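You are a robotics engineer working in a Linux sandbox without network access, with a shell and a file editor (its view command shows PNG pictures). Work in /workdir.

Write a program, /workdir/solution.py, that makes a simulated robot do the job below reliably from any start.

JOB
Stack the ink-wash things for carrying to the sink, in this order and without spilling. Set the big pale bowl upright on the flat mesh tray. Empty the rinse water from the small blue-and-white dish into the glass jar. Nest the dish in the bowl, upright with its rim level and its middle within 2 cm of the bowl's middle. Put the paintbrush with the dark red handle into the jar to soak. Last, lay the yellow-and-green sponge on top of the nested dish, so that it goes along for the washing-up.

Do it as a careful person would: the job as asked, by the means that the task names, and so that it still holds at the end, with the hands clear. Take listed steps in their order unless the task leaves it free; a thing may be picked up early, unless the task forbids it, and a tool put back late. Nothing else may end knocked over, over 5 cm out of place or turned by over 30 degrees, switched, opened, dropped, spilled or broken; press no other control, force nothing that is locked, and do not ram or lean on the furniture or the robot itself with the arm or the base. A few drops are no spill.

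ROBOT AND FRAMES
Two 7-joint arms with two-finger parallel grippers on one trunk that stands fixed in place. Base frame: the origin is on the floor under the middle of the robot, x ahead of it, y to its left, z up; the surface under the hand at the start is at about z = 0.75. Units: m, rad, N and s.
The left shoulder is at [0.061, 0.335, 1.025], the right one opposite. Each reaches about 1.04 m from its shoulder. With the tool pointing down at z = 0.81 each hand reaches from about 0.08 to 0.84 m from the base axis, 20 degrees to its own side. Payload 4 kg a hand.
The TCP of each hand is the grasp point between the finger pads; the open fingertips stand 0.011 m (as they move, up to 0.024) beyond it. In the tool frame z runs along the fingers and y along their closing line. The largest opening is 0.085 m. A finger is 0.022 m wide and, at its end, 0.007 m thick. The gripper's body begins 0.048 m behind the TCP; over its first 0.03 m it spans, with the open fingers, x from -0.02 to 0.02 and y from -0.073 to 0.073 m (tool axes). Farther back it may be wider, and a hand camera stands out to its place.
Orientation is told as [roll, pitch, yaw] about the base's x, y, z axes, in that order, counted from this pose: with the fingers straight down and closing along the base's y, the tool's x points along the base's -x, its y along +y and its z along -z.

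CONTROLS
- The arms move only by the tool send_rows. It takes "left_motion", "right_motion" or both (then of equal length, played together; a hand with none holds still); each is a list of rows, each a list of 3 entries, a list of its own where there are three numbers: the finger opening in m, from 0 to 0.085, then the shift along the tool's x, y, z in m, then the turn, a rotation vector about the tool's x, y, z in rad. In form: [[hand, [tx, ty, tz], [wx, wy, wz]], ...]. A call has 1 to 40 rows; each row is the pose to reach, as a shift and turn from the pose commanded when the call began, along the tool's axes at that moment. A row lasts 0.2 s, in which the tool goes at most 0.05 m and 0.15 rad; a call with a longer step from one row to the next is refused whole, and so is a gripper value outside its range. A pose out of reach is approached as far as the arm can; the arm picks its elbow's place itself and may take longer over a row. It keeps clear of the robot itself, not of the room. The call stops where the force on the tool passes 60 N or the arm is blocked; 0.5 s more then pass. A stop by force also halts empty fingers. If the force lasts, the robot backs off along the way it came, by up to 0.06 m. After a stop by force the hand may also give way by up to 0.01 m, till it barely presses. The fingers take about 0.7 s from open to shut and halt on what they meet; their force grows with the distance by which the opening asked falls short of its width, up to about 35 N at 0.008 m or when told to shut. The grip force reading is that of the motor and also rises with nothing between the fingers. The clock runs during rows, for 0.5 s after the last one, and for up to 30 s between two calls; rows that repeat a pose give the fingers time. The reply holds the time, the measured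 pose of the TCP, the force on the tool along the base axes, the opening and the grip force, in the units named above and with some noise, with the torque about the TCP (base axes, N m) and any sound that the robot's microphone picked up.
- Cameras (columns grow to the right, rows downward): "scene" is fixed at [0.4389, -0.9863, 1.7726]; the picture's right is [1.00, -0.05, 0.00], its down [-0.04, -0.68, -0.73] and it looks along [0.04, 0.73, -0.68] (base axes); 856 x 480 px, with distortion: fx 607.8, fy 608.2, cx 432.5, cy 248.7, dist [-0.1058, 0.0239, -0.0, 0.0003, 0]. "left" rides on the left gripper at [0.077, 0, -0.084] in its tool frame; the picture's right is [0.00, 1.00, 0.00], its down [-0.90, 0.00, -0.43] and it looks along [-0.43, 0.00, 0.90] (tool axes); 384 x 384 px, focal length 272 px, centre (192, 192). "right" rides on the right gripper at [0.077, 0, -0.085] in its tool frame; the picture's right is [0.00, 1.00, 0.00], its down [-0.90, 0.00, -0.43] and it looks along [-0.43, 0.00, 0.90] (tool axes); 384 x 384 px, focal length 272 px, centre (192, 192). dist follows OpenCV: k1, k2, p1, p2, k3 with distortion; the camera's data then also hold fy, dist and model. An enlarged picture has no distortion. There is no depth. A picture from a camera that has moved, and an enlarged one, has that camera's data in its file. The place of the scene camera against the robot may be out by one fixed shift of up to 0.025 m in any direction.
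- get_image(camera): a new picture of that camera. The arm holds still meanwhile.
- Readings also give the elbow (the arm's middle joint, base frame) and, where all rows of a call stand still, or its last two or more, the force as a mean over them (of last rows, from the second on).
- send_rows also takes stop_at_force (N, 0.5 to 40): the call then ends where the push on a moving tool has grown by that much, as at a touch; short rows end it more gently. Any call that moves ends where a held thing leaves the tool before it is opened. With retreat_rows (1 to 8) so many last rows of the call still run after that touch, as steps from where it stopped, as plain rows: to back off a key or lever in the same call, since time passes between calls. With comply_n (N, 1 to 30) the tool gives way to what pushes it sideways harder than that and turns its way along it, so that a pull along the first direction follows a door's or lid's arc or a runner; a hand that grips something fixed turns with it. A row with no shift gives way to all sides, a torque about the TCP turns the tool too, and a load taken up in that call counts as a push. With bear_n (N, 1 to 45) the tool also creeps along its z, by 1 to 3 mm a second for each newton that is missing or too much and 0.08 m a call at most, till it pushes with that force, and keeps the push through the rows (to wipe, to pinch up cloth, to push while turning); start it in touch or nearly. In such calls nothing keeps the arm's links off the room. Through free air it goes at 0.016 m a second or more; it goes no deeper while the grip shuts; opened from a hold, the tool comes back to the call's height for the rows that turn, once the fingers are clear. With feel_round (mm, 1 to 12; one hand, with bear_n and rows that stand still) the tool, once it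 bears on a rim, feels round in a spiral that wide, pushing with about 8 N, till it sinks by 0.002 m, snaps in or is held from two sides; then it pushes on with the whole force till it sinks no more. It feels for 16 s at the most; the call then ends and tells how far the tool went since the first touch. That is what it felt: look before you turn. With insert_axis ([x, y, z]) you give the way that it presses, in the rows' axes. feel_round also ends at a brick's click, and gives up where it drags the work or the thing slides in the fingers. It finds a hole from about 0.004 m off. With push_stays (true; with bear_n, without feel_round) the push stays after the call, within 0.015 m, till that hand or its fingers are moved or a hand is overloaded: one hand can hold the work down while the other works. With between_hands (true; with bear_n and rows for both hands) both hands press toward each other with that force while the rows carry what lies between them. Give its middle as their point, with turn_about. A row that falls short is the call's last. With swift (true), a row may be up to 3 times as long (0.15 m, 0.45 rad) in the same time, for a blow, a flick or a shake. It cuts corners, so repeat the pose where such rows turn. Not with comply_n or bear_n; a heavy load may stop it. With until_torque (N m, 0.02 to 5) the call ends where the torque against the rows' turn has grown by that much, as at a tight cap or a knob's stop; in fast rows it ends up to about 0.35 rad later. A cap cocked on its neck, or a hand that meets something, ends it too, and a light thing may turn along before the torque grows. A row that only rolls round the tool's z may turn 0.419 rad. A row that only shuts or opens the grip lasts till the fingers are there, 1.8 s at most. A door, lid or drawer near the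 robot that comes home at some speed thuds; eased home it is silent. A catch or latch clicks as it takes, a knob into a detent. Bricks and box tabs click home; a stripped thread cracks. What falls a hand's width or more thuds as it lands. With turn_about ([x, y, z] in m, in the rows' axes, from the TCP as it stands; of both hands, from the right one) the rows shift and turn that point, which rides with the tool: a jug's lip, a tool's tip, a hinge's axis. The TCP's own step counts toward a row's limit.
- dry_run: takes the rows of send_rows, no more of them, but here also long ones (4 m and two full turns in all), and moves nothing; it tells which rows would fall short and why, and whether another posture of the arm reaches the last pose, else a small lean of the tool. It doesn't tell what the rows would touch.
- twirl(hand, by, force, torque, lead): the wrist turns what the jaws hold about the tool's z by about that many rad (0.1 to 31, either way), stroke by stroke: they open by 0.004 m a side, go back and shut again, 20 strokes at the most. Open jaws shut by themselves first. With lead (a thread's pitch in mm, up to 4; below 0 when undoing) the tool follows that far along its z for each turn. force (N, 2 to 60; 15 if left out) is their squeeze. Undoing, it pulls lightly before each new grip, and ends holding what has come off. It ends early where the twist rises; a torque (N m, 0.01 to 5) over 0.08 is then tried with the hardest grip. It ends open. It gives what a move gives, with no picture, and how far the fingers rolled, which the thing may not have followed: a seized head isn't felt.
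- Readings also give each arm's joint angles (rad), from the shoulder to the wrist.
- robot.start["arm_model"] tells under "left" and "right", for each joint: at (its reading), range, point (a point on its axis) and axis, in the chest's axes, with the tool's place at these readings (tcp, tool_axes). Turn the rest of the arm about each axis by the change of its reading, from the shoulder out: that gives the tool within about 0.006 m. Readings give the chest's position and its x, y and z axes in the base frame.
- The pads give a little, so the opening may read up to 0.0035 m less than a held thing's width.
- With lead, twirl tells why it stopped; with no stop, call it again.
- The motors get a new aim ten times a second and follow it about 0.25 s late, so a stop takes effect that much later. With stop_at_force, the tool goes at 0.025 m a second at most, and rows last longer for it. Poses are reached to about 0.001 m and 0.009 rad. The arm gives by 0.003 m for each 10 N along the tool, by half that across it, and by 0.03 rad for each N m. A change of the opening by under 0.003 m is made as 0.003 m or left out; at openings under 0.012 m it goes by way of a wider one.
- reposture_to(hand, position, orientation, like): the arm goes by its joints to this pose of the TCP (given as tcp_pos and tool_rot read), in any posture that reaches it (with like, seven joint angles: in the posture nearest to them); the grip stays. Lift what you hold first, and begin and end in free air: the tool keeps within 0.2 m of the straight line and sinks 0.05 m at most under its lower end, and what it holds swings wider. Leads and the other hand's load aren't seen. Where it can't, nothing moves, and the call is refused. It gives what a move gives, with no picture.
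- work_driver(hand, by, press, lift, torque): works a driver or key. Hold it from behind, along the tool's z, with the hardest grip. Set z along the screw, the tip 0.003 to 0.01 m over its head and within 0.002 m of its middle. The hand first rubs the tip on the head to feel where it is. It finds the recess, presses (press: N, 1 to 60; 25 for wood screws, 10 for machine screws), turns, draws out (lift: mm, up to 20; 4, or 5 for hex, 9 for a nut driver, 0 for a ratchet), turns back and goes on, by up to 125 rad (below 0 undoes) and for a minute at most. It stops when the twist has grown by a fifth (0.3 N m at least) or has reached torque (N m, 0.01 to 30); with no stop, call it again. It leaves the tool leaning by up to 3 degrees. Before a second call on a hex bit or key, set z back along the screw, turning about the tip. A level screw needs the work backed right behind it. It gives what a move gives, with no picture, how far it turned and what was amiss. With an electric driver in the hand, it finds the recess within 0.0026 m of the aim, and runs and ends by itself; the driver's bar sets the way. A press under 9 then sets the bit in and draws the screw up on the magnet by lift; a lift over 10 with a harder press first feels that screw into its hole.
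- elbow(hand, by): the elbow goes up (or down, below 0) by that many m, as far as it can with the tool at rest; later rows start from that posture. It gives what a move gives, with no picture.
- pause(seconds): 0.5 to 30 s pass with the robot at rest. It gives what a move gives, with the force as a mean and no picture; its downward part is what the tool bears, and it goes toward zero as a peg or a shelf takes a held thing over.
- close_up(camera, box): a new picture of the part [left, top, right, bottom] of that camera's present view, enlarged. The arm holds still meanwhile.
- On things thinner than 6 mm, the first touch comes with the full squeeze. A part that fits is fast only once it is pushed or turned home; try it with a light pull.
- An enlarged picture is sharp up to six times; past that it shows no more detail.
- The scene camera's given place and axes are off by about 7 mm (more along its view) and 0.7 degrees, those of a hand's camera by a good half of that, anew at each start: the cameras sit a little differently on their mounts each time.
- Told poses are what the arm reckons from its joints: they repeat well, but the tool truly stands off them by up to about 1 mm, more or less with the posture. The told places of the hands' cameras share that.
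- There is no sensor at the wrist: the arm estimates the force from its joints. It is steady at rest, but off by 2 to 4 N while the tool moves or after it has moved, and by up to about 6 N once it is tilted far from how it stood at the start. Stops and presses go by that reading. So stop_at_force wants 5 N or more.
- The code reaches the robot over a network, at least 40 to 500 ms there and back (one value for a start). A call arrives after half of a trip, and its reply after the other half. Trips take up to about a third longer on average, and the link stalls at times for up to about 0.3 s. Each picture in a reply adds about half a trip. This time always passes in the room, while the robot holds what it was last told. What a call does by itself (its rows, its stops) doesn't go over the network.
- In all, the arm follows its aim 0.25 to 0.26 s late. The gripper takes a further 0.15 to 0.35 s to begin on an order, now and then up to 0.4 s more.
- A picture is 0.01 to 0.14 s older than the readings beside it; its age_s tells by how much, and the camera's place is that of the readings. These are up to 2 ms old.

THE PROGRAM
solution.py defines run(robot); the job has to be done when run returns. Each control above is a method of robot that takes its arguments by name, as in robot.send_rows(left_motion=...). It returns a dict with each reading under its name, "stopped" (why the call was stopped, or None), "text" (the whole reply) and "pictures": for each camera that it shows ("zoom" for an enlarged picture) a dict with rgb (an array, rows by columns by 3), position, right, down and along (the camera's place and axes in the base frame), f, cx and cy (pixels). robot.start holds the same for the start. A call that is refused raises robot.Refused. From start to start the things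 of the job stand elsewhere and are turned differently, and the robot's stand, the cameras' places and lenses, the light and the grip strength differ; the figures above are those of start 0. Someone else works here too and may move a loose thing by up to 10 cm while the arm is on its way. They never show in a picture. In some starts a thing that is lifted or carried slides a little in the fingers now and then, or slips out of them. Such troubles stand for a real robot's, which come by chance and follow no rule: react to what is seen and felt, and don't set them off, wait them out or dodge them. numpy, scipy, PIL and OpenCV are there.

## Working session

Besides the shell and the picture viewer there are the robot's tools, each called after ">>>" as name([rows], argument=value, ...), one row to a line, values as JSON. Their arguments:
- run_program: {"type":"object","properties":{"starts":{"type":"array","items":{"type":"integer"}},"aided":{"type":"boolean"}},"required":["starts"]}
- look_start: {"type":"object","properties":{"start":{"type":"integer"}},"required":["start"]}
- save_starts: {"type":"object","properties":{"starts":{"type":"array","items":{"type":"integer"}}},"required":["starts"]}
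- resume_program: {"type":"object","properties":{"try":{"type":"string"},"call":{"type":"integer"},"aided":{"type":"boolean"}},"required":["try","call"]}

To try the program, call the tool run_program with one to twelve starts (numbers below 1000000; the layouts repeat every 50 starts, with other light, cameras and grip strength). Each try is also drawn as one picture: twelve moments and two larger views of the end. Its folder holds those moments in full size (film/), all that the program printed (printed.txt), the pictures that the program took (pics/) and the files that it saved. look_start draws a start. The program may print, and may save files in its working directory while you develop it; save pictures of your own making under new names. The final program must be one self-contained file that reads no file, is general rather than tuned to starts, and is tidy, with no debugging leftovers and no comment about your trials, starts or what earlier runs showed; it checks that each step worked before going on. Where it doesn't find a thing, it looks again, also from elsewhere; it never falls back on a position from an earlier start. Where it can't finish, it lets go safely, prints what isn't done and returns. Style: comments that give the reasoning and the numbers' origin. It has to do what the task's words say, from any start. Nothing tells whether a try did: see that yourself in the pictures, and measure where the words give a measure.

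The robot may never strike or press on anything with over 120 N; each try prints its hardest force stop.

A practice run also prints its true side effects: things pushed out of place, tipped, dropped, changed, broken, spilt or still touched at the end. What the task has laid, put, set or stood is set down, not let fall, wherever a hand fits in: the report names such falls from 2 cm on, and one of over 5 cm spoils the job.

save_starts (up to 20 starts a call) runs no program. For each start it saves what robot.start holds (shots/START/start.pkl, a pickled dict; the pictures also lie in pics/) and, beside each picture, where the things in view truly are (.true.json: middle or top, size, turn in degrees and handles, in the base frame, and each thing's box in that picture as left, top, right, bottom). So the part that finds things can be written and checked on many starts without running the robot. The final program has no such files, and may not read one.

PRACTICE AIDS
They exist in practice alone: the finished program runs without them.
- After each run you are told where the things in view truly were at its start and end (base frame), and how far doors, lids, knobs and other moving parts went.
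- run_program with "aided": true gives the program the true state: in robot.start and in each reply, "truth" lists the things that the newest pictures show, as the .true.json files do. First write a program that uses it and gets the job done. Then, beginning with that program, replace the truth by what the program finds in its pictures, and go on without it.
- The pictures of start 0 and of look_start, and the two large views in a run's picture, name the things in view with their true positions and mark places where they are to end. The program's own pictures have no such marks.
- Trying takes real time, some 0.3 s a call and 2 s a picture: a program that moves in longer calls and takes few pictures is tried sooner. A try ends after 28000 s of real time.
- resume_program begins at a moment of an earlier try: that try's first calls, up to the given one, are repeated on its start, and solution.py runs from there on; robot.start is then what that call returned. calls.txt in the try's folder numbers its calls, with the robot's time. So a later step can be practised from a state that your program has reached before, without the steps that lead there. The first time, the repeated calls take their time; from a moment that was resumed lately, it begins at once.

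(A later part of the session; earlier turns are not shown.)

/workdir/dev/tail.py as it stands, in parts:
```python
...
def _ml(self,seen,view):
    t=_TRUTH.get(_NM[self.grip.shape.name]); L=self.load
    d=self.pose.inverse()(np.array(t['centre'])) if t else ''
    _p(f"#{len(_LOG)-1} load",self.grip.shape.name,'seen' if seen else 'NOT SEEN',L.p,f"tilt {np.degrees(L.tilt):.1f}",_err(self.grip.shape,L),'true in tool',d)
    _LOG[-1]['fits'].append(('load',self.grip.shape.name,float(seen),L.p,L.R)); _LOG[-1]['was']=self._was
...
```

>>> run_program(starts=[1,2,3,4,5,6,7,8,9,10,11,12], aided=true)

```text
start 1: the program ran to its end; ended at 444 s after 204 calls; force stops 0; side effects: none; picture: runs/007_start1/film.png
truly, at the start (base frame, m): water bowl middle [0.36, 0.243, 0.775], turned 83.0 degrees; mesh tray middle [0.387, 0.526, 0.758], turned 176.0 degrees; ink dish middle [0.491, -0.133, 0.763], turned -159.0 degrees; water jar middle [0.357, -0.257, 0.797], turned 175.0 degrees; water bowl top [0.36, 0.243, 0.754], turned 83.0 degrees; wash brush middle [0.7, -0.163, 0.754], turned 6.0 degrees; sponge middle [0.63, -0.257, 0.766]
truly, at the end (base frame, m): water bowl middle [0.387, 0.525, 0.792], turned 174.0 degrees; mesh tray middle [0.387, 0.526, 0.758], turned 176.0 degrees; ink dish middle [0.386, 0.522, 0.784], turned -38.0 degrees; water jar middle [0.357, -0.257, 0.797], turned 175.0 degrees; wash brush middle [0.357, -0.237, 0.836], turned -91.0 degrees; sponge middle [0.385, 0.524, 0.813]; rubber stamp middle [0.74, -0.51, 0.839], turned -84.0 degrees; flower page middle [0.682, 0.373, 0.764], turned to -0.0 degrees (shut 0.0, open 184.0); sketchbook middle [0.676, 0.372, 0.761], turned -124.0 degrees; pink ink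 brush pen middle [0.754, 0.353, 0.769], turned 24.0 degrees; ink pad middle [0.764, -0.65, 0.807], turned -90.0 degrees
truly, parts that move: flower page turns from 0 (shut) to 184 (open) degrees: -0 at the start, -0 to -0 on the way, -0 at the end; sketchbook cover turns from 0 (shut) to 90 (open) degrees: -0 at the start, -0 to -0 on the way, -0 at the end; fern page turns from 0 (shut) to 184 (open) degrees: -0 at the start, -0 to -0 on the way, -0 at the end
274s Trouble: the brush is not in the jar
325s Trouble: the fingers missed the sponge
342s Trouble: the fingers missed the sponge
400s Trouble: the fingers missed the sponge
444s All done.

start 2: the program ran to its end; ended at 583 s after 205 calls; force stops 0; side effects: wash brush is still touched; picture: runs/007_start2/film.png
truly, at the start (base frame, m): water bowl middle [0.302, 0.047, 0.775], turned 25.0 degrees; mesh tray middle [0.281, 0.392, 0.758], turned -62.0 degrees; ink dish middle [0.28, -0.145, 0.763], turned 57.0 degrees; water jar middle [0.338, -0.383, 0.797], turned -102.0 degrees; water bowl top [0.302, 0.047, 0.754], turned 25.0 degrees; wash brush middle [0.773, -0.355, 0.754], turned 119.0 degrees; sponge middle [0.459, -0.335, 0.766]; list card middle [0.555, -0.015, 0.751], turned -95.0 degrees
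truly, at the end (base frame, m): water bowl middle [0.282, 0.388, 0.792], turned 102.0 degrees; mesh tray middle [0.281, 0.392, 0.758], turned -62.0 degrees; ink dish middle [0.282, 0.388, 0.784], turned 53.0 degrees; water bowl top [0.282, 0.388, 0.771], turned 102.0 degrees; wash brush middle [0.769, -0.352, 0.891], turned 119.0 degrees; ink bottle cap middle [0.96, -0.3, 0.805], turned -112.0 degrees; bottle of black ink middle [0.96, -0.3, 0.779], turned -112.0 degrees; rubber stamp middle [0.69, -0.61, 0.839], turned -84.0 degrees; ink bottle cap middle [0.975, -0.225, 0.805], turned -100.0 degrees; bottle of brown ink middle [0.975, -0.225, 0.779], turned -100.0 degrees; mixing tile middle [0.678, -0.165, 0.753], turned -93.0 degrees; ink bottle cap middle [0.965, -0.15, 0.805], turned -82.0 degrees; bottle of blue ink middle [0.965, -0.15, 0.779], turned -82.0 degrees; ruler middle [0.758, -0.09, 0.751], turned -91.0 degrees; wash card middle [0.565, -0.17, 0.751], turned -88.0 degrees; case of medium leads middle [0.662, 0.571, 0.753], turned -54.0 degrees
truly, parts that move: highlighter button slides from 0 (shut) to 12 (open) mm: -0 at the start, -0 to -0 on the way, -0 at the end; flower page turns from 0 (shut) to 184 (open) degrees: -0 at the start, -0 to -0 on the way, -0 at the end; sketchbook cover turns from 0 (shut) to 90 (open) degrees: -0 at the start, -0 to -0 on the way, -0 at the end
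320s Trouble: the right arm fell short
324s Trouble: the right arm fell short
328s Trouble: the right arm fell short
462s Trouble: the jar is not where it was seen
544s Trouble: the jar is not where it was seen
565s Trouble: there is nothing under the brush
579s Trouble: there is nothing under the brush
583s Not done: put the brush into the jar; lay the sponge on the dish

start 3: the program ran to its end; ended at 428 s after 208 calls; force stops 0; side effects: none; picture: runs/007_start3/film.png
truly, at the start (base frame, m): water bowl middle [0.402, 0.02, 0.775], turned 92.0 degrees; mesh tray middle [0.447, 0.432, 0.758], turned -113.0 degrees; ink dish middle [0.361, -0.143, 0.763], turned -96.0 degrees; water jar middle [0.462, -0.311, 0.797], turned 26.0 degrees; water bowl top [0.402, 0.02, 0.754], turned 92.0 degrees; wash brush middle [0.524, -0.132, 0.754], turned -99.0 degrees; sponge middle [0.822, -0.323, 0.766]
truly, at the end (base frame, m): water bowl middle [0.449, 0.432, 0.792], turned -145.0 degrees; mesh tray middle [0.447, 0.432, 0.758], turned -113.0 degrees; ink dish middle [0.448, 0.431, 0.784], turned -74.0 degrees; water jar middle [0.459, -0.317, 0.797], turned 25.0 degrees; water bowl top [0.449, 0.432, 0.771], turned -145.0 degrees; wash brush middle [0.469, -0.299, 0.836], turned -119.0 degrees; sponge middle [0.727, -0.314, 0.766]; rubber stamp middle [0.79, -0.56, 0.839], turned -84.0 degrees; flower page middle [0.732, 0.323, 0.764], turned to -0.0 degrees (shut 0.0, open 184.0); sketchbook middle [0.726, 0.322, 0.761], turned -124.0 degrees; eraser middle [0.67, 0.715, 0.756], turned -18.0 degrees; case of medium leads middle [0.762, 0.621, 0.753], turned -54.0 degrees
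truly, parts that move: flower page turns from 0 (shut) to 184 (open) degrees: -0 at the start, -0 to -0 on the way, -0 at the end; sketchbook cover turns from 0 (shut) to 90 (open) degrees: -0 at the start, -0 to -0 on the way, -0 at the end
172s Trouble: something is in the way of the dish
225s Trouble: something is in the way of the dish
304s Trouble: the brush is not in the jar
355s Trouble: the fingers missed the sponge
372s Trouble: the fingers missed the sponge
388s Trouble: the fingers missed the sponge
406s Trouble: the fingers missed the sponge
422s Trouble: the fingers missed the sponge
428s Not done: lay the sponge on the dish

start 4: the program ran to its end; ended at 439 s after 188 calls; force stops 0; side effects: none; picture: runs/007_start4/film.png
truly, at the start (base frame, m): water bowl middle [0.355, 0.032, 0.775], turned 101.0 degrees; mesh tray middle [0.299, 0.281, 0.758], turned 31.0 degrees; ink dish middle [0.298, -0.348, 0.763], turned -13.0 degrees; water jar middle [0.575, -0.252, 0.797], turned -53.0 degrees; water bowl top [0.355, 0.032, 0.754], turned 101.0 degrees; wash brush middle [0.484, -0.279, 0.754], turned -101.0 degrees; sponge middle [0.813, -0.263, 0.766]; list card middle [0.555, 0.035, 0.751], turned -95.0 degrees; swatch card middle [0.675, 0.055, 0.751], turned -86.0 degrees; wash card middle [0.565, -0.12, 0.751], turned -88.0 degrees; mixing tile middle [0.678, -0.115, 0.753], turned -93.0 degrees; ruler middle [0.758, -0.04, 0.751], turned -91.0 degrees; pen cap middle [0.728, 0.238, 0.757], turned 24.0 degrees
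truly, at the end (base frame, m): water bowl middle [0.3, 0.281, 0.792], turned 90.0 degrees; mesh tray middle [0.299, 0.281, 0.758], turned 31.0 degrees; ink dish middle [0.301, 0.28, 0.784], turned -166.0 degrees; water jar middle [0.575, -0.252, 0.797], turned -53.0 degrees; wash brush middle [0.586, -0.235, 0.836], turned -121.0 degrees; sponge middle [0.301, 0.282, 0.813]; rubber stamp middle [0.69, -0.56, 0.839], turned -84.0 degrees; flower page middle [0.632, 0.323, 0.764], turned to -0.0 degrees (shut 0.0, open 184.0); sketchbook middle [0.625, 0.322, 0.761], turned -124.0 degrees; sketchbook cover middle [0.63, 0.319, 0.751], turned to -0.0 degrees (shut 0.0, open 90.0); case of medium leads middle [0.662, 0.621, 0.753], turned -54.0 degrees; highlighter button middle [0.698, 0.573, 0.757], slid to -0.0 (shut 0.0, open 0.012); eraser middle [0.57, 0.715, 0.756], turned -18.0 degrees; pink ink brush pen middle [0.704, 0.303, 0.769], turned 24.0 degrees; mechanical pencil middle [0.737, 0.591, 0.754], turned -97.0 degrees; highlighter middle [0.763, 0.549, 0.756], turned -107.0 degrees
truly, parts that move: flower page turns from 0 (shut) to 184 (open) degrees: -0 at the start, -0 to -0 on the way, -0 at the end; sketchbook cover turns from 0 (shut) to 90 (open) degrees: -0 at the start, -0 to -0 on the way, -0 at the end; highlighter button slides from 0 (shut) to 12 (open) mm: -0 at the start, -0 to -0 on the way, -0 at the end; fern page turns from 0 (shut) to 184 (open) degrees: -0 at the start, -0 to -0 on the way, -0 at the end
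207s Trouble: the dish is not in the left hand
237s Trouble: the left arm fell short
439s All done.

start 5: the program ran to its end; ended at 421 s after 170 calls; force stops 0; side effects: none; picture: runs/007_start5/film.png
truly, at the start (base frame, m): water bowl middle [0.386, 0.042, 0.775], turned -119.0 degrees; mesh tray middle [0.314, 0.412, 0.758], turned -151.0 degrees; ink dish middle [0.316, -0.122, 0.763], turned -1.0 degrees; water jar middle [0.356, -0.239, 0.797], turned -55.0 degrees; water bowl top [0.386, 0.042, 0.754], turned -119.0 degrees; wash brush middle [0.458, -0.203, 0.754], turned -73.0 degrees; sponge middle [0.653, -0.257, 0.766]; list card middle [0.555, 0.035, 0.751], turned -95.0 degrees; swatch card middle [0.675, 0.055, 0.751], turned -86.0 degrees; wash card middle [0.565, -0.12, 0.751], turned -88.0 degrees; flower page middle [0.632, 0.323, 0.764], turned to -0.0 degrees (shut 0.0, open 184.0); sketchbook middle [0.626, 0.322, 0.761], turned -124.0 degrees
truly, at the end (base frame, m): water bowl middle [0.314, 0.412, 0.792], turned 10.0 degrees; mesh tray middle [0.314, 0.412, 0.758], turned -151.0 degrees; ink dish middle [0.314, 0.411, 0.784], turned 72.0 degrees; water jar middle [0.356, -0.239, 0.797], turned -55.0 degrees; water bowl top [0.314, 0.412, 0.771], turned 10.0 degrees; wash brush middle [0.362, -0.258, 0.836], turned 106.0 degrees; sponge middle [0.651, -0.258, 0.766]; rubber stamp middle [0.69, -0.56, 0.839], turned -84.0 degrees; flower page middle [0.632, 0.323, 0.764], turned to -0.0 degrees (shut 0.0, open 184.0); sketchbook middle [0.626, 0.322, 0.761], turned -124.0 degrees; sketchbook cover middle [0.63, 0.319, 0.751], turned to -0.0 degrees (shut 0.0, open 90.0); case of medium leads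 middle [0.662, 0.621, 0.753], turned -54.0 degrees; highlighter button middle [0.698, 0.573, 0.757], slid to -0.0 (shut 0.0, open 0.012); eraser middle [0.57, 0.715, 0.756], turned -18.0 degrees; pink ink brush pen middle [0.704, 0.303, 0.769], turned 24.0 degrees; lead case cap middle [0.689, 0.641, 0.753], turned -54.0 degrees
truly, parts that move: flower page turns from 0 (shut) to 184 (open) degrees: -0 at the start, -0 to -0 on the way, -0 at the end; sketchbook cover turns from 0 (shut) to 90 (open) degrees: -0 at the start, -0 to -0 on the way, -0 at the end; highlighter button slides from 0 (shut) to 12 (open) mm: -0 at the start, -0 to -0 on the way, -0 at the end
368s Trouble: the right arm fell short
373s Trouble: the right arm fell short
376s Trouble: the right arm fell short
389s Trouble: the right arm fell short
394s Trouble: the right arm fell short
421s Not done: lay the sponge on the dish

start 6: the program ran to its end; ended at 460 s after 184 calls; force stops 0; side effects: none; picture: runs/007_start6/film.png
truly, at the start (base frame, m): water bowl middle [0.408, 0.007, 0.775], turned 27.0 degrees; mesh tray middle [0.516, 0.211, 0.758], turned -105.0 degrees; ink dish middle [0.497, -0.226, 0.763], turned -3.0 degrees; water jar middle [0.42, -0.391, 0.797], turned 178.0 degrees; water bowl top [0.408, 0.007, 0.754], turned 27.0 degrees; wash brush middle [0.674, -0.364, 0.754], turned -75.0 degrees; sponge middle [0.777, -0.37, 0.766]
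truly, at the end (base frame, m): water bowl middle [0.517, 0.217, 0.792], turned -38.0 degrees; mesh tray middle [0.516, 0.211, 0.758], turned -105.0 degrees; ink dish middle [0.517, 0.214, 0.784], turned 14.0 degrees; water jar middle [0.42, -0.391, 0.797], turned 178.0 degrees; wash brush middle [0.434, -0.377, 0.836], turned -135.0 degrees; sponge middle [0.518, 0.216, 0.813]; rubber stamp middle [0.79, -0.61, 0.839], turned -84.0 degrees; flower page middle [0.732, 0.273, 0.764], turned to -0.0 degrees (shut 0.0, open 184.0); sketchbook middle [0.726, 0.272, 0.761], turned -124.0 degrees; sketchbook cover middle [0.73, 0.269, 0.751], turned to -0.0 degrees (shut 0.0, open 90.0)
truly, parts that move: flower page turns from 0 (shut) to 184 (open) degrees: -0 at the start, -0 to -0 on the way, -0 at the end; sketchbook cover turns from 0 (shut) to 90 (open) degrees: -0 at the start, -0 to -0 on the way, -0 at the end; fern page turns from 0 (shut) to 184 (open) degrees: -0 at the start, -0 to -0 on the way, -0 at the end; ink pad lid turns from 0 (shut) to 150 (open) degrees: 150 at the start, 150 to 150 on the way, 150 at the end
212s Trouble: the dish is no longer where it was
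365s Trouble: the fingers missed the sponge
460s All done.

start 7: the program ran to its end; ended at 427 s after 203 calls; force stops 0; side effects: none; picture: runs/007_start7/film.png
truly, at the start (base frame, m): water bowl middle [0.472, 0.124, 0.775], turned -80.0 degrees; mesh tray middle [0.505, 0.441, 0.758], turned -175.0 degrees; ink dish middle [0.464, -0.177, 0.763], turned 150.0 degrees; water jar middle [0.54, -0.335, 0.797], turned 63.0 degrees; water bowl top [0.472, 0.124, 0.754], turned -80.0 degrees; wash brush middle [0.899, -0.145, 0.754], turned -89.0 degrees; sponge middle [0.746, -0.323, 0.766]
truly, at the end (base frame, m): water bowl middle [0.505, 0.44, 0.792], turned -41.0 degrees; mesh tray middle [0.505, 0.441, 0.758], turned -175.0 degrees; ink dish middle [0.505, 0.44, 0.784], turned -110.0 degrees; water jar middle [0.54, -0.335, 0.797], turned 63.0 degrees; water bowl top [0.505, 0.44, 0.771], turned -41.0 degrees; wash brush middle [0.929, -0.145, 0.755], turned -88.0 degrees; sponge middle [0.746, -0.323, 0.766]; rubber stamp middle [0.79, -0.56, 0.839], turned -84.0 degrees; flower page middle [0.732, 0.323, 0.764], turned to -0.0 degrees (shut 0.0, open 184.0); sketchbook middle [0.726, 0.322, 0.761], turned -124.0 degrees
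truly, parts that move: flower page turns from 0 (shut) to 184 (open) degrees: -0 at the start, -0 to -0 on the way, -0 at the end; sketchbook cover turns from 0 (shut) to 90 (open) degrees: -0 at the start, -0 to -0 on the way, -0 at the end; fern page turns from 0 (shut) to 184 (open) degrees: -0 at the start, -0 to -0 on the way, -0 at the end
92s Trouble: the bowl is not in the left hand
284s Trouble: the fingers missed the brush
318s Trouble: the fingers missed the brush
352s Trouble: the fingers missed the brush
384s Trouble: something is in the way of the brush
418s Trouble: something is in the way of the brush
427s Not done: put the brush into the jar; lay the sponge on the dish

start 8: the program ran to its end; ended at 374 s after 163 calls; force stops 0; side effects: none; picture: runs/007_start8/film.png
truly, at the start (base frame, m): water bowl middle [0.422, 0.046, 0.775], turned -98.0 degrees; mesh tray middle [0.396, 0.456, 0.758], turned -83.0 degrees; ink dish middle [0.45, -0.134, 0.763], turned 82.0 degrees; water jar middle [0.432, -0.371, 0.797], turned -38.0 degrees; water bowl top [0.422, 0.046, 0.754], turned -98.0 degrees; wash brush middle [0.587, -0.053, 0.754], turned -87.0 degrees; sponge middle [0.578, -0.352, 0.766]; list card middle [0.655, -0.015, 0.751], turned -95.0 degrees
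truly, at the end (base frame, m): water bowl middle [0.395, 0.459, 0.792], turned -68.0 degrees; mesh tray middle [0.396, 0.456, 0.758], turned -83.0 degrees; ink dish middle [0.394, 0.458, 0.784], turned 147.0 degrees; water jar middle [0.432, -0.371, 0.797], turned -38.0 degrees; water bowl top [0.395, 0.459, 0.771], turned -68.0 degrees; wash brush middle [0.446, -0.356, 0.836], turned -134.0 degrees; sponge middle [0.578, -0.352, 0.766]; eraser middle [0.67, 0.665, 0.756], turned -18.0 degrees; case of medium leads middle [0.762, 0.571, 0.753], turned -54.0 degrees; flower page middle [0.732, 0.273, 0.764], turned to -0.0 degrees (shut 0.0, open 184.0); sketchbook middle [0.726, 0.272, 0.761], turned -124.0 degrees; sketchbook cover middle [0.73, 0.269, 0.751], turned to -0.0 degrees (shut 0.0, open 90.0); highlighter button middle [0.798, 0.523, 0.757], slid to -0.0 (shut 0.0, open 0.012); soft drawing pencil middle [0.695, 0.724, 0.753], turned -95.0 degrees
truly, parts that move: flower page turns from 0 (shut) to 184 (open) degrees: -0 at the start, -0 to -0 on the way, -0 at the end; sketchbook cover turns from 0 (shut) to 90 (open) degrees: -0 at the start, -0 to -0 on the way, -0 at the end; highlighter button slides from 0 (shut) to 12 (open) mm: -0 at the start, -0 to -0 on the way, -0 at the end; fern page turns from 0 (shut) to 184 (open) degrees: -0 at the start, -0 to -0 on the way, -0 at the end
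330s Trouble: the right arm fell short
335s Trouble: the right arm fell short
338s Trouble: the right arm fell short
341s Trouble: the right arm fell short
344s Trouble: the right arm fell short
374s Not done: lay the sponge on the dish

start 9: the program ran to its end; ended at 639 s after 230 calls; force stops 0; side effects: none; picture: runs/007_start9/film.png
truly, at the start (base frame, m): water bowl middle [0.306, 0.039, 0.775], turned -93.0 degrees; mesh tray middle [0.362, 0.21, 0.758], turned -157.0 degrees; ink dish middle [0.424, -0.163, 0.763], turned 131.0 degrees; water jar middle [0.339, -0.331, 0.797], turned -117.0 degrees; water bowl top [0.306, 0.039, 0.754], turned -93.0 degrees; wash brush middle [0.611, -0.341, 0.754], turned 168.0 degrees; sponge middle [0.817, -0.361, 0.766]
truly, at the end (base frame, m): water bowl middle [0.358, 0.21, 0.792], turned 22.0 degrees; mesh tray middle [0.362, 0.21, 0.758], turned -157.0 degrees; water jar middle [0.34, -0.345, 0.797], turned -109.0 degrees; wash brush middle [0.343, -0.356, 0.849], turned 101.0 degrees; sponge middle [0.357, 0.208, 0.813]; rubber stamp middle [0.69, -0.61, 0.839], turned -84.0 degrees; flower page middle [0.632, 0.273, 0.764], turned to -0.0 degrees (shut 0.0, open 184.0); sketchbook middle [0.625, 0.272, 0.761], turned -124.0 degrees; sketchbook cover middle [0.63, 0.269, 0.751], turned to -0.0 degrees (shut 0.0, open 90.0); pink ink brush pen middle [0.704, 0.253, 0.769], turned 24.0 degrees; wash card middle [0.565, -0.17, 0.751], turned -88.0 degrees; pen cap middle [0.765, 0.327, 0.755], turned -171.0 degrees; ink pad middle [0.714, -0.75, 0.807], turned -90.0 degrees
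truly, parts that move: flower page turns from 0 (shut) to 184 (open) degrees: -0 at the start, -0 to -0 on the way, -0 at the end; sketchbook cover turns from 0 (shut) to 90 (open) degrees: -0 at the start, -0 to -0 on the way, -0 at the end; fern page turns from 0 (shut) to 184 (open) degrees: -0 at the start, -0 to -0 on the way, -0 at the end
350s Trouble: the brush is not in the jar
376s Trouble: the brush is not in the jar
401s Trouble: the brush is not in the jar
453s Trouble: the brush is not in the jar
517s Trouble: the fingers missed the sponge
639s All done.

start 10: the program ran to its end; ended at 433 s after 178 calls; force stops 0; side effects: none; picture: runs/007_start10/film.png
truly, at the start (base frame, m): water bowl middle [0.308, 0.111, 0.775], turned -58.0 degrees; mesh tray middle [0.366, 0.43, 0.758], turned 97.0 degrees; ink dish middle [0.373, -0.089, 0.763], turned 168.0 degrees; water jar middle [0.313, -0.197, 0.797], turned 169.0 degrees; water bowl top [0.308, 0.111, 0.754], turned -58.0 degrees; wash brush middle [0.73, -0.256, 0.754], turned 95.0 degrees; sponge middle [0.506, -0.216, 0.766]; list card middle [0.555, 0.085, 0.751], turned -95.0 degrees; wash card middle [0.565, -0.07, 0.751], turned -88.0 degrees; swatch card middle [0.675, 0.105, 0.751], turned -86.0 degrees; rubber stamp middle [0.69, -0.51, 0.839], turned -84.0 degrees
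truly, at the end (base frame, m): water bowl middle [0.368, 0.434, 0.792], turned -1.0 degrees; mesh tray middle [0.366, 0.43, 0.758], turned 97.0 degrees; ink dish middle [0.368, 0.433, 0.784], turned -46.0 degrees; water jar middle [0.313, -0.197, 0.797], turned 169.0 degrees; water bowl top [0.368, 0.434, 0.771], turned -1.0 degrees; sponge middle [0.489, -0.239, 0.766]; rubber stamp middle [0.69, -0.51, 0.839], turned -84.0 degrees; flower page middle [0.632, 0.373, 0.764], turned to -0.0 degrees (shut 0.0, open 184.0); sketchbook middle [0.626, 0.372, 0.761], turned -124.0 degrees; sketchbook cover middle [0.63, 0.369, 0.751], turned to -0.0 degrees (shut 0.0, open 90.0); pink ink brush pen middle [0.704, 0.353, 0.769], turned 24.0 degrees; ink pad middle [0.714, -0.65, 0.807], turned -90.0 degrees; highlighter button middle [0.698, 0.623, 0.757], slid to -0.0 (shut 0.0, open 0.012); case of medium leads middle [0.663, 0.671, 0.753], turned -54.0 degrees; pen cap middle [0.765, 0.426, 0.755], turned -171.0 degrees; eraser middle [0.57, 0.765, 0.756], turned -18.0 degrees
truly, parts that move: flower page turns from 0 (shut) to 184 (open) degrees: -0 at the start, -0 to -0 on the way, -0 at the end; sketchbook cover turns from 0 (shut) to 90 (open) degrees: -0 at the start, -0 to -0 on the way, -0 at the end; highlighter button slides from 0 (shut) to 12 (open) mm: -0 at the start, -0 to -0 on the way, -0 at the end; fern page turns from 0 (shut) to 184 (open) degrees: -0 at the start, -0 to -0 on the way, -0 at the end
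338s Trouble: the fingers missed the sponge
359s Trouble: the fingers missed the sponge
379s Trouble: the fingers missed the sponge
398s Trouble: the fingers missed the sponge
418s Trouble: the fingers missed the sponge
432s Not done: lay the sponge on the dish

start 11: the program ran to its end; ended at 395 s after 165 calls; force stops 0; side effects: something was spilt; picture: runs/007_start11/film.png
truly, at the start (base frame, m): water bowl middle [0.385, 0.099, 0.775], turned -102.0 degrees; mesh tray middle [0.374, 0.393, 0.758], turned 87.0 degrees; ink dish middle [0.383, -0.277, 0.763], turned 142.0 degrees; water jar middle [0.447, -0.099, 0.797], turned -70.0 degrees; water bowl top [0.385, 0.099, 0.754], turned -102.0 degrees; wash brush middle [0.583, -0.239, 0.754], turned 77.0 degrees; sponge middle [0.776, -0.334, 0.766]
truly, at the end (base frame, m): water bowl middle [0.374, 0.393, 0.792], turned -117.0 degrees; mesh tray middle [0.374, 0.393, 0.758], turned 87.0 degrees; ink dish middle [0.373, 0.392, 0.784], turned -153.0 degrees; water jar middle [0.447, -0.099, 0.797], turned -70.0 degrees; wash brush middle [0.462, -0.113, 0.836], turned 135.0 degrees; sponge middle [0.373, 0.392, 0.813]; rubber stamp middle [0.79, -0.56, 0.839], turned -84.0 degrees; flower page middle [0.732, 0.323, 0.764], turned to -0.0 degrees (shut 0.0, open 184.0); sketchbook middle [0.726, 0.322, 0.761], turned -124.0 degrees; sketchbook cover middle [0.73, 0.319, 0.751], turned to -0.0 degrees (shut 0.0, open 90.0)
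truly, parts that move: flower page turns from 0 (shut) to 184 (open) degrees: -0 at the start, -0 to -0 on the way, -0 at the end; sketchbook cover turns from 0 (shut) to 90 (open) degrees: -0 at the start, -0 to -0 on the way, -0 at the end; ink pad lid turns from 0 (shut) to 150 (open) degrees: 150 at the start, 150 to 150 on the way, 150 at the end
395s All done.

start 12: the program ran to its end; ended at 465 s after 200 calls; force stops 0; side effects: spilled 12 ml or g; something was spilt; picture: runs/007_start12/film.png
truly, at the start (base frame, m): water bowl middle [0.333, 0.077, 0.775], turned -175.0 degrees; mesh tray middle [0.384, 0.368, 0.758], turned 140.0 degrees; ink dish middle [0.494, -0.207, 0.763], turned -86.0 degrees; water jar middle [0.361, -0.198, 0.797], turned 24.0 degrees; water bowl top [0.333, 0.077, 0.754], turned -175.0 degrees; wash brush middle [0.72, -0.171, 0.754], turned 6.0 degrees; sponge middle [0.66, -0.277, 0.766]
truly, at the end (base frame, m): water bowl middle [0.382, 0.373, 0.792], turned -101.0 degrees; mesh tray middle [0.384, 0.368, 0.758], turned 140.0 degrees; ink dish middle [0.381, 0.371, 0.784], turned -15.0 degrees; water jar middle [0.358, -0.191, 0.797], turned 28.0 degrees; water bowl top [0.382, 0.373, 0.771], turned -101.0 degrees; wash brush middle [0.717, -0.172, 0.754], turned -15.0 degrees; sponge middle [0.66, -0.277, 0.766]; flower page middle [0.682, 0.373, 0.764], turned to -0.0 degrees (shut 0.0, open 184.0); sketchbook middle [0.675, 0.372, 0.761], turned -124.0 degrees; sketchbook cover middle [0.68, 0.369, 0.751], turned to -0.0 degrees (shut 0.0, open 90.0); pink ink brush pen middle [0.754, 0.353, 0.769], turned 24.0 degrees; case of medium leads middle [0.712, 0.671, 0.753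], turned -54.0 degrees; highlighter button middle [0.748, 0.623, 0.757], slid to -0.0 (shut 0.0, open 0.012); eraser middle [0.62, 0.765, 0.756], turned -18.0 degrees
truly, parts that move: flower page turns from 0 (shut) to 184 (open) degrees: -0 at the start, -0 to -0 on the way, -0 at the end; sketchbook cover turns from 0 (shut) to 90 (open) degrees: -0 at the start, -0 to -0 on the way, -0 at the end; highlighter button slides from 0 (shut) to 12 (open) mm: -0 at the start, -0 to -0 on the way, -0 at the end; fern page turns from 0 (shut) to 184 (open) degrees: -0 at the start, -0 to -0 on the way, -0 at the end
136s Trouble: the dish is not in the right hand
344s Trouble: the brush is not in the jar
393s Trouble: the brush is not in the jar
408s Trouble: the brush is not in the jar
424s Trouble: the brush is not in the jar
440s Trouble: the brush is not in the jar
465s Not done: put the brush into the jar; lay the sponge on the dish
```

```bash
cd /workdir && cat > dev/tr.sh <<'EOF'
#!/bin/bash
# dev/tr.sh run start t0 t1 [regex]
f=$(ls -d /workdir/runs/$1_start$2)/dev.txt
echo "== $1/$2"
awk -v a=$3 -v b=$4 '{t=substr($0,2,6)+0; if(t>=a&&t<=b) print}' $f | grep -E "${5:-.}" | sed -E 's/stopped in row ([0-9]+) \([a-z]+ hand\): the force on the tool changed[^;]*;.*/STOP \1/; s/send_rows (l|r)[a-z]+/\1/; s/ +/ /g; s/\[ /[/g; s/ \]/]/g; s/true tilt/tt/' | cut -c1-${W:-210}
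EOF
chmod +x dev/tr.sh; for s in 1 2 3 4 5 6 7 8 9 10 11 12; do dev/tr.sh 007 $s 0 999 " load dish" | sed -E 's/^\[([0-9.]+) c ?[0-9]+\]/\1/; s/load dish //; s/seen \[[^]]*\]//; s/true in tool//'; done
```

```text
== 007/1
117.2 #21  tilt 0.5 err [0.2 0.2 -1.3] tt 0  [-0.004 -0. 0.009]
125.3 #22  tilt 1.1 err [0.3 0. -1.2] tt 0  [-0.004 -0. 0.008]
130.9 #23  tilt 33.7 err [0.6 -0. 0.1] tt 33  [-0.004 -0.001 0.009]
136.1 #24  tilt 70.8 err [-0.3 -3. 0.4] tt 69  [-0.004 0. 0.009]
141.4 #25 NOT SEEN [0.357 -0.249 0.89] tilt 102.9 err [0.2 -3.2 2.5] tt 101  [-0.003 -0. 0.008]
151.7 #26  tilt 1.0 err [0.6 -0.5 -0.5] tt 2  [-0.003 -0.001 0.009]
160.0 #27  tilt 1.2 err [0.4 0.2 0.4] tt 1  [-0.004 0. 0.01]
164.9 #28  tilt 1.3 err [1.3 0.3 0.3] tt 1  [-0.004 -0.001 0.01]
196.8 #32  tilt 1.8 err [-0.2 0.7 -2.6] tt 0  [-0.002 -0. 0.009]
202.0 #33  tilt 1.6 err [-1.4 1.1 -3.6] tt 2  [-0.001 -0.001 0.009]
209.7 #34  tilt 3.4 err [-2.6 1.5 -5.8] tt 2  [-0.001 -0.001 0.01]
== 007/2
123.3 #21  tilt 0.5 err [1. -0.2 -0.4] tt 0  [-0.003 0. 0.01]
134.9 #22  tilt 2.2 err [0.8 0.2 -1.4] tt 0  [-0.003 -0. 0.009]
140.7 #23  tilt 36.5 err [1. 0. -0.6] tt 36  [-0.005 -0.001 0.01]
146.1 #24  tilt 68.7 err [-0.4 -3.3 0.] tt 68  [-0.004 -0. 0.01]
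151.3 #25 NOT SEEN [0.341 -0.375 0.889] tilt 103.1 err [0.2 -2.7 1.7] tt 102  [-0.004 -0.001 0.01]
161.4 #26  tilt 2.0 err [0.7 -0.2 -1.2] tt 4  [-0.004 -0. 0.01]
168.9 #27  tilt 4.6 err [0.9 0.3 -1.2] tt 6  [-0.004 0.001 0.01]
174.2 #28  tilt 1.1 err [0.4 0.6 -0.4] tt 2  [-0.004 0.001 0.01]
205.7 #32  tilt 0.2 err [-0.3 -0.2 -0.6] tt 0  [-0.003 -0. 0.009]
211.6 #33  tilt 5.1 err [-0.5 0.5 0.7] tt 0  [-0.002 -0.002 0.009]
219.6 #34  tilt 5.1 err [-0.9 0.2 -2.1] tt 4  [-0.003 -0.001 0.008]
== 007/3
120.4 #21  tilt 0.7 err [0.1 0.2 -1.] tt 0  [-0.004 -0. 0.009]
131.2 #22  tilt 1.9 err [0.9 -0. -1.4] tt 1  [-0.004 -0. 0.009]
136.9 #23  tilt 38.3 err [1.4 -1.2 -0.3] tt 35  [-0.004 -0.001 0.01]
142.5 #24  tilt 77.6 err [1.2 -2.9 2.6] tt 65  [-0.004 -0.001 0.009]
148.4 #25  tilt 108.7 err [0.4 -1.9 3.9] tt 91  [-0.004 -0.001 0.009]
158.8 #26  tilt 0.3 err [0.4 -0.1 -4.] tt 18  [-0.004 -0. 0.009]
165.2 #27  tilt 9.4 err [0.3 -0.3 -1.3] tt 18  [-0.004 0. 0.009]
170.7 #28  tilt 0.5 err [0.8 0.2 -1.] tt 26  [-0.005 -0.001 0.009]
172.3 #29  tilt 1.2 err [-0.1 -0.1 -1.1] tt 25  [-0.005 -0. 0.009]
176.2 #30  tilt 1.1 err [0. 0. -1.4] tt 25  [-0.005 0. 0.009]
178.7 #31  tilt 1.6 err [-0. 0. -1.9] tt 23  [-0.005 0. 0.009]
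183.2 #32  tilt 0.6 err [0.1 -0.1 -0.9] tt 20  [-0.005 -0. 0.009]
212.7 #36  tilt 0.6 err [-1.6 0. -2.1] tt 0  [-0.004 -0.001 0.01]
219.5 #37  tilt 1.9 err [-0.3 -1.4 -0.] tt 1  [-0.004 -0.001 0.01]
223.2 #38  tilt 0.5 err [-0. -1.1 -0.3] tt 1  [-0.003 -0.001 0.01]
225.0 #39  tilt 0.5 err [-0.5 -1.1 -0.3] tt 1  [-0.003 -0.001 0.01]
227.2 #40  tilt 3.3 err [-1.6 0.6 -3.1] tt 1  [-0.003 -0.002 0.01]
229.0 #41  tilt 2.6 err [-0.8 -0.2 -0.5] tt 2  [-0.003 -0.001 0.01]
236.9 #42  tilt 2.1 err [-1.4 -0.4 -2.3] tt 1  [-0.003 -0.001 0.01]
== 007/4
124.8 #21  tilt 1.5 err [0.2 0.1 -2.3] tt 0  [-0.005 -0. 0.01]
135.7 #22  tilt 5.3 err [0.4 -1.7 -4.3] tt 2  [-0.003 -0. 0.01]
141.3 #23  tilt 28.1 err [0.7 -1.1 -1.1] tt 27  [-0.004 -0. 0.01]
147.0 #24  tilt 71.0 err [1.3 -3.3 -0.1] tt 68  [-0.004 -0. 0.01]
152.2 #25  tilt 98.5 err [0.9 -2. 1.7] tt 100  [-0.005 -0. 0.01]
162.6 #26  tilt 4.0 err [-0.1 -0.8 -3.4] tt 2  [-0.004 0. 0.009]
169.2 #27  tilt 3.1 err [0.8 0. -2.5] tt 3  [-0.004 -0. 0.01]
174.3 #28  tilt 0.3 err [1. -0.2 -2.3] tt 2  [-0.004 -0.001 0.01]
204.0 #32  tilt 0.6 err [-0.2 -0.5 -1.3] tt 0  [-0.003 0. 0.01]
206.8 #33 NOT SEEN [0.328 0.139 0.869] tilt 0.3 err [-0.6 6.3 92.2] tt 0  [-0.021 -0.004 0.102]
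225.0 #37  tilt 0.1 err [0.1 -1.2 -0.6] tt 0  [-0.002 0.001 0.009]
229.2 #38  tilt 6.9 err [-0.2 -1.6 0.9] tt 5  [-0.003 0.001 0.009]
239.9 #39  tilt 4.6 err [0.1 -1.1 0.5] tt 5  [-0.002 0.002 0.009]
254.7 #40  tilt 1.7 err [0.2 1.4 -0.5] tt 3  [-0.003 0.002 0.009]
262.1 #41  tilt 4.1 err [0.8 1.4 -2.1] tt 1  [-0.004 0.002 0.009]
== 007/5
137.6 #21  tilt 3.0 err [0.7 -1. -2.2] tt 0  [-0.006 -0. 0.008]
143.7 #22  tilt 11.2 err [2. -2.8 -4.2] tt 3  [-0.005 -0. 0.008]
150.0 #23  tilt 39.8 err [0.1 -1.3 -1.3] tt 43  [-0.006 -0. 0.008]
155.7 #24  tilt 69.9 err [-0.8 -1. -1.3] tt 72  [-0.006 -0.001 0.008]
161.2 #25  tilt 101.8 err [-0.9 1.4 0.2] tt 105  [-0.006 0. 0.008]
171.6 #26  tilt 1.4 err [0.8 -1.7 -2.1] tt 3  [-0.006 -0.001 0.008]
177.1 #27  tilt 2.7 err [1.9 -1.3 -0.8] tt 2  [-0.006 -0.001 0.008]
182.6 #28  tilt 1.3 err [0.5 -1. -1.6] tt 1  [-0.004 -0.001 0.008]
210.7 #32  tilt 0.4 err [0.3 -1.1 -1.8] tt 0  [-0.003 0.001 0.009]
217.3 #33  tilt 1.8 err [1.6 0.9 -2.2] tt 0  [-0.003 0.001 0.01]
225.3 #34  tilt 2.9 err [1.1 0.4 -2.4] tt 1  [-0.003 0.001 0.01]
== 007/6
135.8 #21  tilt 0.8 err [-0.2 0.6 -1.9] tt 0  [-0.004 -0. 0.009]
144.8 #22  tilt 0.8 err [-0.2 0.1 -2.7] tt 0  [-0.003 0. 0.008]
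151.4 #23  tilt 34.6 err [-0. -0.1 -0.6] tt 33  [-0.004 0. 0.009]
157.2 #24  tilt 69.8 err [0.3 -3.4 -0.4] tt 67  [-0.005 -0. 0.009]
163.0 #25  tilt 98.9 err [0.6 -1.6 1.9] tt 101  [-0.004 -0. 0.009]
174.3 #26  tilt 3.7 err [-0.6 -0.5 -1.9] tt 2  [-0.004 0.001 0.009]
182.1 #27  tilt 1.5 err [-0.7 0.4 -2.3] tt 2  [-0.004 0.001 0.008]
188.2 #28  tilt 0.7 err [-0.2 -0.1 -1.3] tt 0  [-0.004 0. 0.009]
237.2 #36  tilt 1.3 err [-0.9 -0.7 -2.1] tt 0  [-0.002 -0.001 0.011]
242.3 #37  tilt 1.6 err [0.9 -1.2 -2.4] tt 1  [-0.004 -0.001 0.01]
250.9 #38  tilt 2.3 err [0.1 -0.9 -3.1] tt 1  [-0.003 -0.001 0.01]
== 007/7
153.2 #31  tilt 2.1 err [-0.6 1.7 -1.] tt 0  [-0.005 0.001 0.009]
161.3 #32  tilt 3.0 err [-1.1 0.5 -1.6] tt 2  [-0.005 0.001 0.009]
166.9 #33  tilt 30.6 err [-0.1 -0.3 0.3] tt 31  [-0.004 0.001 0.011]
172.3 #34  tilt 69.2 err [-0.5 -2.9 0.9] tt 69  [-0.004 0.001 0.01]
177.5 #35  tilt 101.5 err [0. -2.4 3.3] tt 103  [-0.004 0.001 0.01]
187.7 #36  tilt 2.4 err [-0.6 0.8 -0.7] tt 3  [-0.005 0.001 0.01]
195.6 #37  tilt 1.1 err [-0.7 -0.4 -0.1] tt 1  [-0.005 0.001 0.011]
200.5 #38  tilt 1.1 err [-0.3 0.1 0.1] tt 1  [-0.005 0.001 0.011]
230.2 #42  tilt 0.3 err [-0.4 -1.6 -1.8] tt 1  [-0.004 0. 0.009]
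235.8 #43  tilt 0.4 err [-0.3 -1.6 -1.1] tt 1  [-0.004 -0.001 0.01]
243.7 #44  tilt 1.0 err [0. -1.6 -1.7] tt 0  [-0.005 -0.001 0.01]
== 007/8
119.2 #21  tilt 0.1 err [-0.4 0.8 -3.1] tt 0  [-0.005 0. 0.009]
129.6 #22  tilt 0.9 err [-0.5 0. -3.1] tt 0  [-0.004 0.001 0.009]
135.1 #23  tilt 34.3 err [-0.4 -1. -1.8] tt 34  [-0.005 0. 0.009]
140.3 #24  tilt 68.9 err [-0.7 -3.2 -0.4] tt 69  [-0.005 -0. 0.009]
145.6 #25  tilt 98.7 err [1. -3.5 3.1] tt 102  [-0.005 -0.001 0.009]
156.3 #26  tilt 10.2 err [0.5 0.2 -1.6] tt 7  [-0.005 0. 0.009]
163.7 #27  tilt 0.6 err [0.2 0.5 -1.9] tt 3  [-0.005 -0. 0.009]
168.5 #28  tilt 2.7 err [-0.3 0.2 -2.3] tt 2  [-0.005 0. 0.009]
197.2 #32  tilt 0.7 err [-0.7 -0. -2.7] tt 0  [-0.004 -0. 0.009]
204.0 #33  tilt 0.7 err [-0.3 0.2 -2.3] tt 1  [-0.003 -0.001 0.01]
211.5 #34  tilt 0.8 err [-0.9 0.2 -2.3] tt 1  [-0.003 -0.001 0.01]
== 007/9
152.0 #22  tilt 1.9 err [-0.5 0.8 -2.3] tt 0  [-0.005 -0. 0.008]
161.3 #23  tilt 7.9 err [1.8 0.6 -2.4] tt 2  [-0.005 -0. 0.008]
168.7 #24  tilt 35.9 err [-2.6 -4.7 -3.] tt 37  [-0.006 0. 0.008]
175.0 #25  tilt 75.8 err [-2.3 -5.5 -0.7] tt 70  [-0.006 0. 0.008]
181.8 #26 NOT SEEN [0.341 -0.322 0.889] tilt 103.2 err [-2.2 -4.8 1.8] tt 97  [-0.006 0. 0.008]
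193.1 #27  tilt 5.6 err [0.1 0.9 -3.8] tt 7  [-0.005 0. 0.009]
201.0 #28  tilt 3.1 err [-0.3 0.5 -2.6] tt 4  [-0.006 0. 0.009]
207.4 #29  tilt 4.2 err [-0.3 1.1 -1.7] tt 5  [-0.006 0. 0.008]
242.8 #33  tilt 0.3 err [-0.1 -1.1 -0.8] tt 0  [-0.002 0.001 0.01]
248.0 #34  tilt 2.5 err [-0.1 -0.3 -0.8] tt 0  [-0.003 -0.001 0.009]
257.2 #35  tilt 4.6 err [-0.9 -0.3 -2.7] tt 2  [-0.003 -0.001 0.009]
== 007/10
140.1 #21  tilt 0.9 err [0.4 -0.3 -1.4] tt 0  [-0.004 0. 0.009]
147.4 #22  tilt 2.3 err [-0.5 -0.9 -0.5] tt 1  [-0.004 -0.001 0.009]
153.6 #23  tilt 33.0 err [0.3 -0.8 0.3] tt 36  [-0.004 -0. 0.009]
159.1 #24  tilt 62.8 err [-1.1 -0.1 1.4] tt 71  [-0.004 -0. 0.009]
165.4 #25  tilt 111.9 err [-0.2 0.7 0.1] tt 112  [-0.005 0. 0.009]
176.5 #26  tilt 2.1 err [0.1 -0.3 -1.] tt 1  [-0.003 -0. 0.009]
182.6 #27  tilt 3.3 err [0.3 -0.2 -0.9] tt 2  [-0.004 -0.001 0.009]
188.1 #28  tilt 1.9 err [0.2 -0.4 -2.4] tt 1  [-0.004 -0. 0.009]
219.1 #32  tilt 0.6 err [0.2 -0.3 -1.3] tt 0  [-0.003 0. 0.01]
225.9 #33  tilt 1.6 err [0.4 1. -2.4] tt 1  [-0.003 0. 0.01]
234.0 #34  tilt 0.8 err [1.1 0.2 -2.6] tt 2  [-0.003 0.001 0.01]
== 007/11
121.6 #21  tilt 4.8 err [0.1 0.4 -2.8] tt 0  [-0.004 -0. 0.009]
129.0 #22  tilt 0.3 err [0.6 0.4 -3.4] tt 5  [-0.004 -0.001 0.01]
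135.0 #23  tilt 30.7 err [0.2 0.3 -0.5] tt 30  [-0.004 -0. 0.009]
140.7 #24  tilt 68.0 err [1.4 -0.1 -0.6] tt 68  [-0.005 -0. 0.009]
146.2 #25  tilt 113.7 err [4.5 -4.9 3.6] tt 103  [-0.005 -0. 0.009]
157.4 #26  tilt 8.6 err [0.2 1.1 -2.4] tt 10  [-0.004 -0.001 0.01]
162.9 #27  tilt 2.5 err [0.2 1.3 -1.6] tt 2  [-0.004 -0.001 0.009]
168.4 #28  tilt 1.5 err [-0.3 0.4 -1.1] tt 2  [-0.004 -0. 0.01]
199.5 #32  tilt 0.3 err [-0.3 0. -1.3] tt 0  [-0.002 -0. 0.01]
205.1 #33  tilt 1.8 err [0. 1.8 -1.9] tt 3  [-0.002 -0.001 0.01]
213.0 #34  tilt 2.2 err [0.1 1.5 -1.4] tt 1  [-0.002 -0. 0.01]
== 007/12
131.9 #21  tilt 0.6 err [-0.7 0.7 -3.6] tt 0  [-0.005 0. 0.009]
135.9 #22 NOT SEEN [0.469 -0.21 0.883] tilt 0.7 err [13.7 5. 107.] tt 0  [-0.054 -0.014 0.108]
162.7 #28  tilt 1.3 err [-0.9 -0.4 -3.7] tt 0  [-0.005 0.001 0.008]
171.7 #29  tilt 2.9 err [-0.5 0. -1.6] tt 2  [-0.005 0.001 0.009]
178.1 #30  tilt 35.3 err [-0.7 -2.5 -2.7] tt 34  [-0.006 -0.001 0.008]
183.7 #31  tilt 68.3 err [0.5 -2.1 0.4] tt 68  [-0.007 -0. 0.009]
189.3 #32  tilt 98.4 err [0. -1.1 0.4] tt 103  [-0.007 -0.001 0.009]
200.3 #33  tilt 5.1 err [-0.2 -0.3 -2.7] tt 5  [-0.006 -0. 0.009]
206.7 #34  tilt 0.5 err [-0.1 -0.1 -3.8] tt 2  [-0.006 -0. 0.008]
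212.4 #35  tilt 0.8 err [-0.5 0.2 -2.7] tt 2  [-0.006 -0.001 0.008]
246.4 #39  tilt 0.2 err [-0.6 -0.4 -0.9] tt 0  [-0.004 -0. 0.01]
252.3 #40  tilt 1.4 err [1.1 -0.4 -1.3] tt 0  [-0.005 0. 0.01]
260.6 #41  tilt 2.1 err [0.6 -1.2 -0.9] tt 1  [-0.005 -0. 0.01]
```

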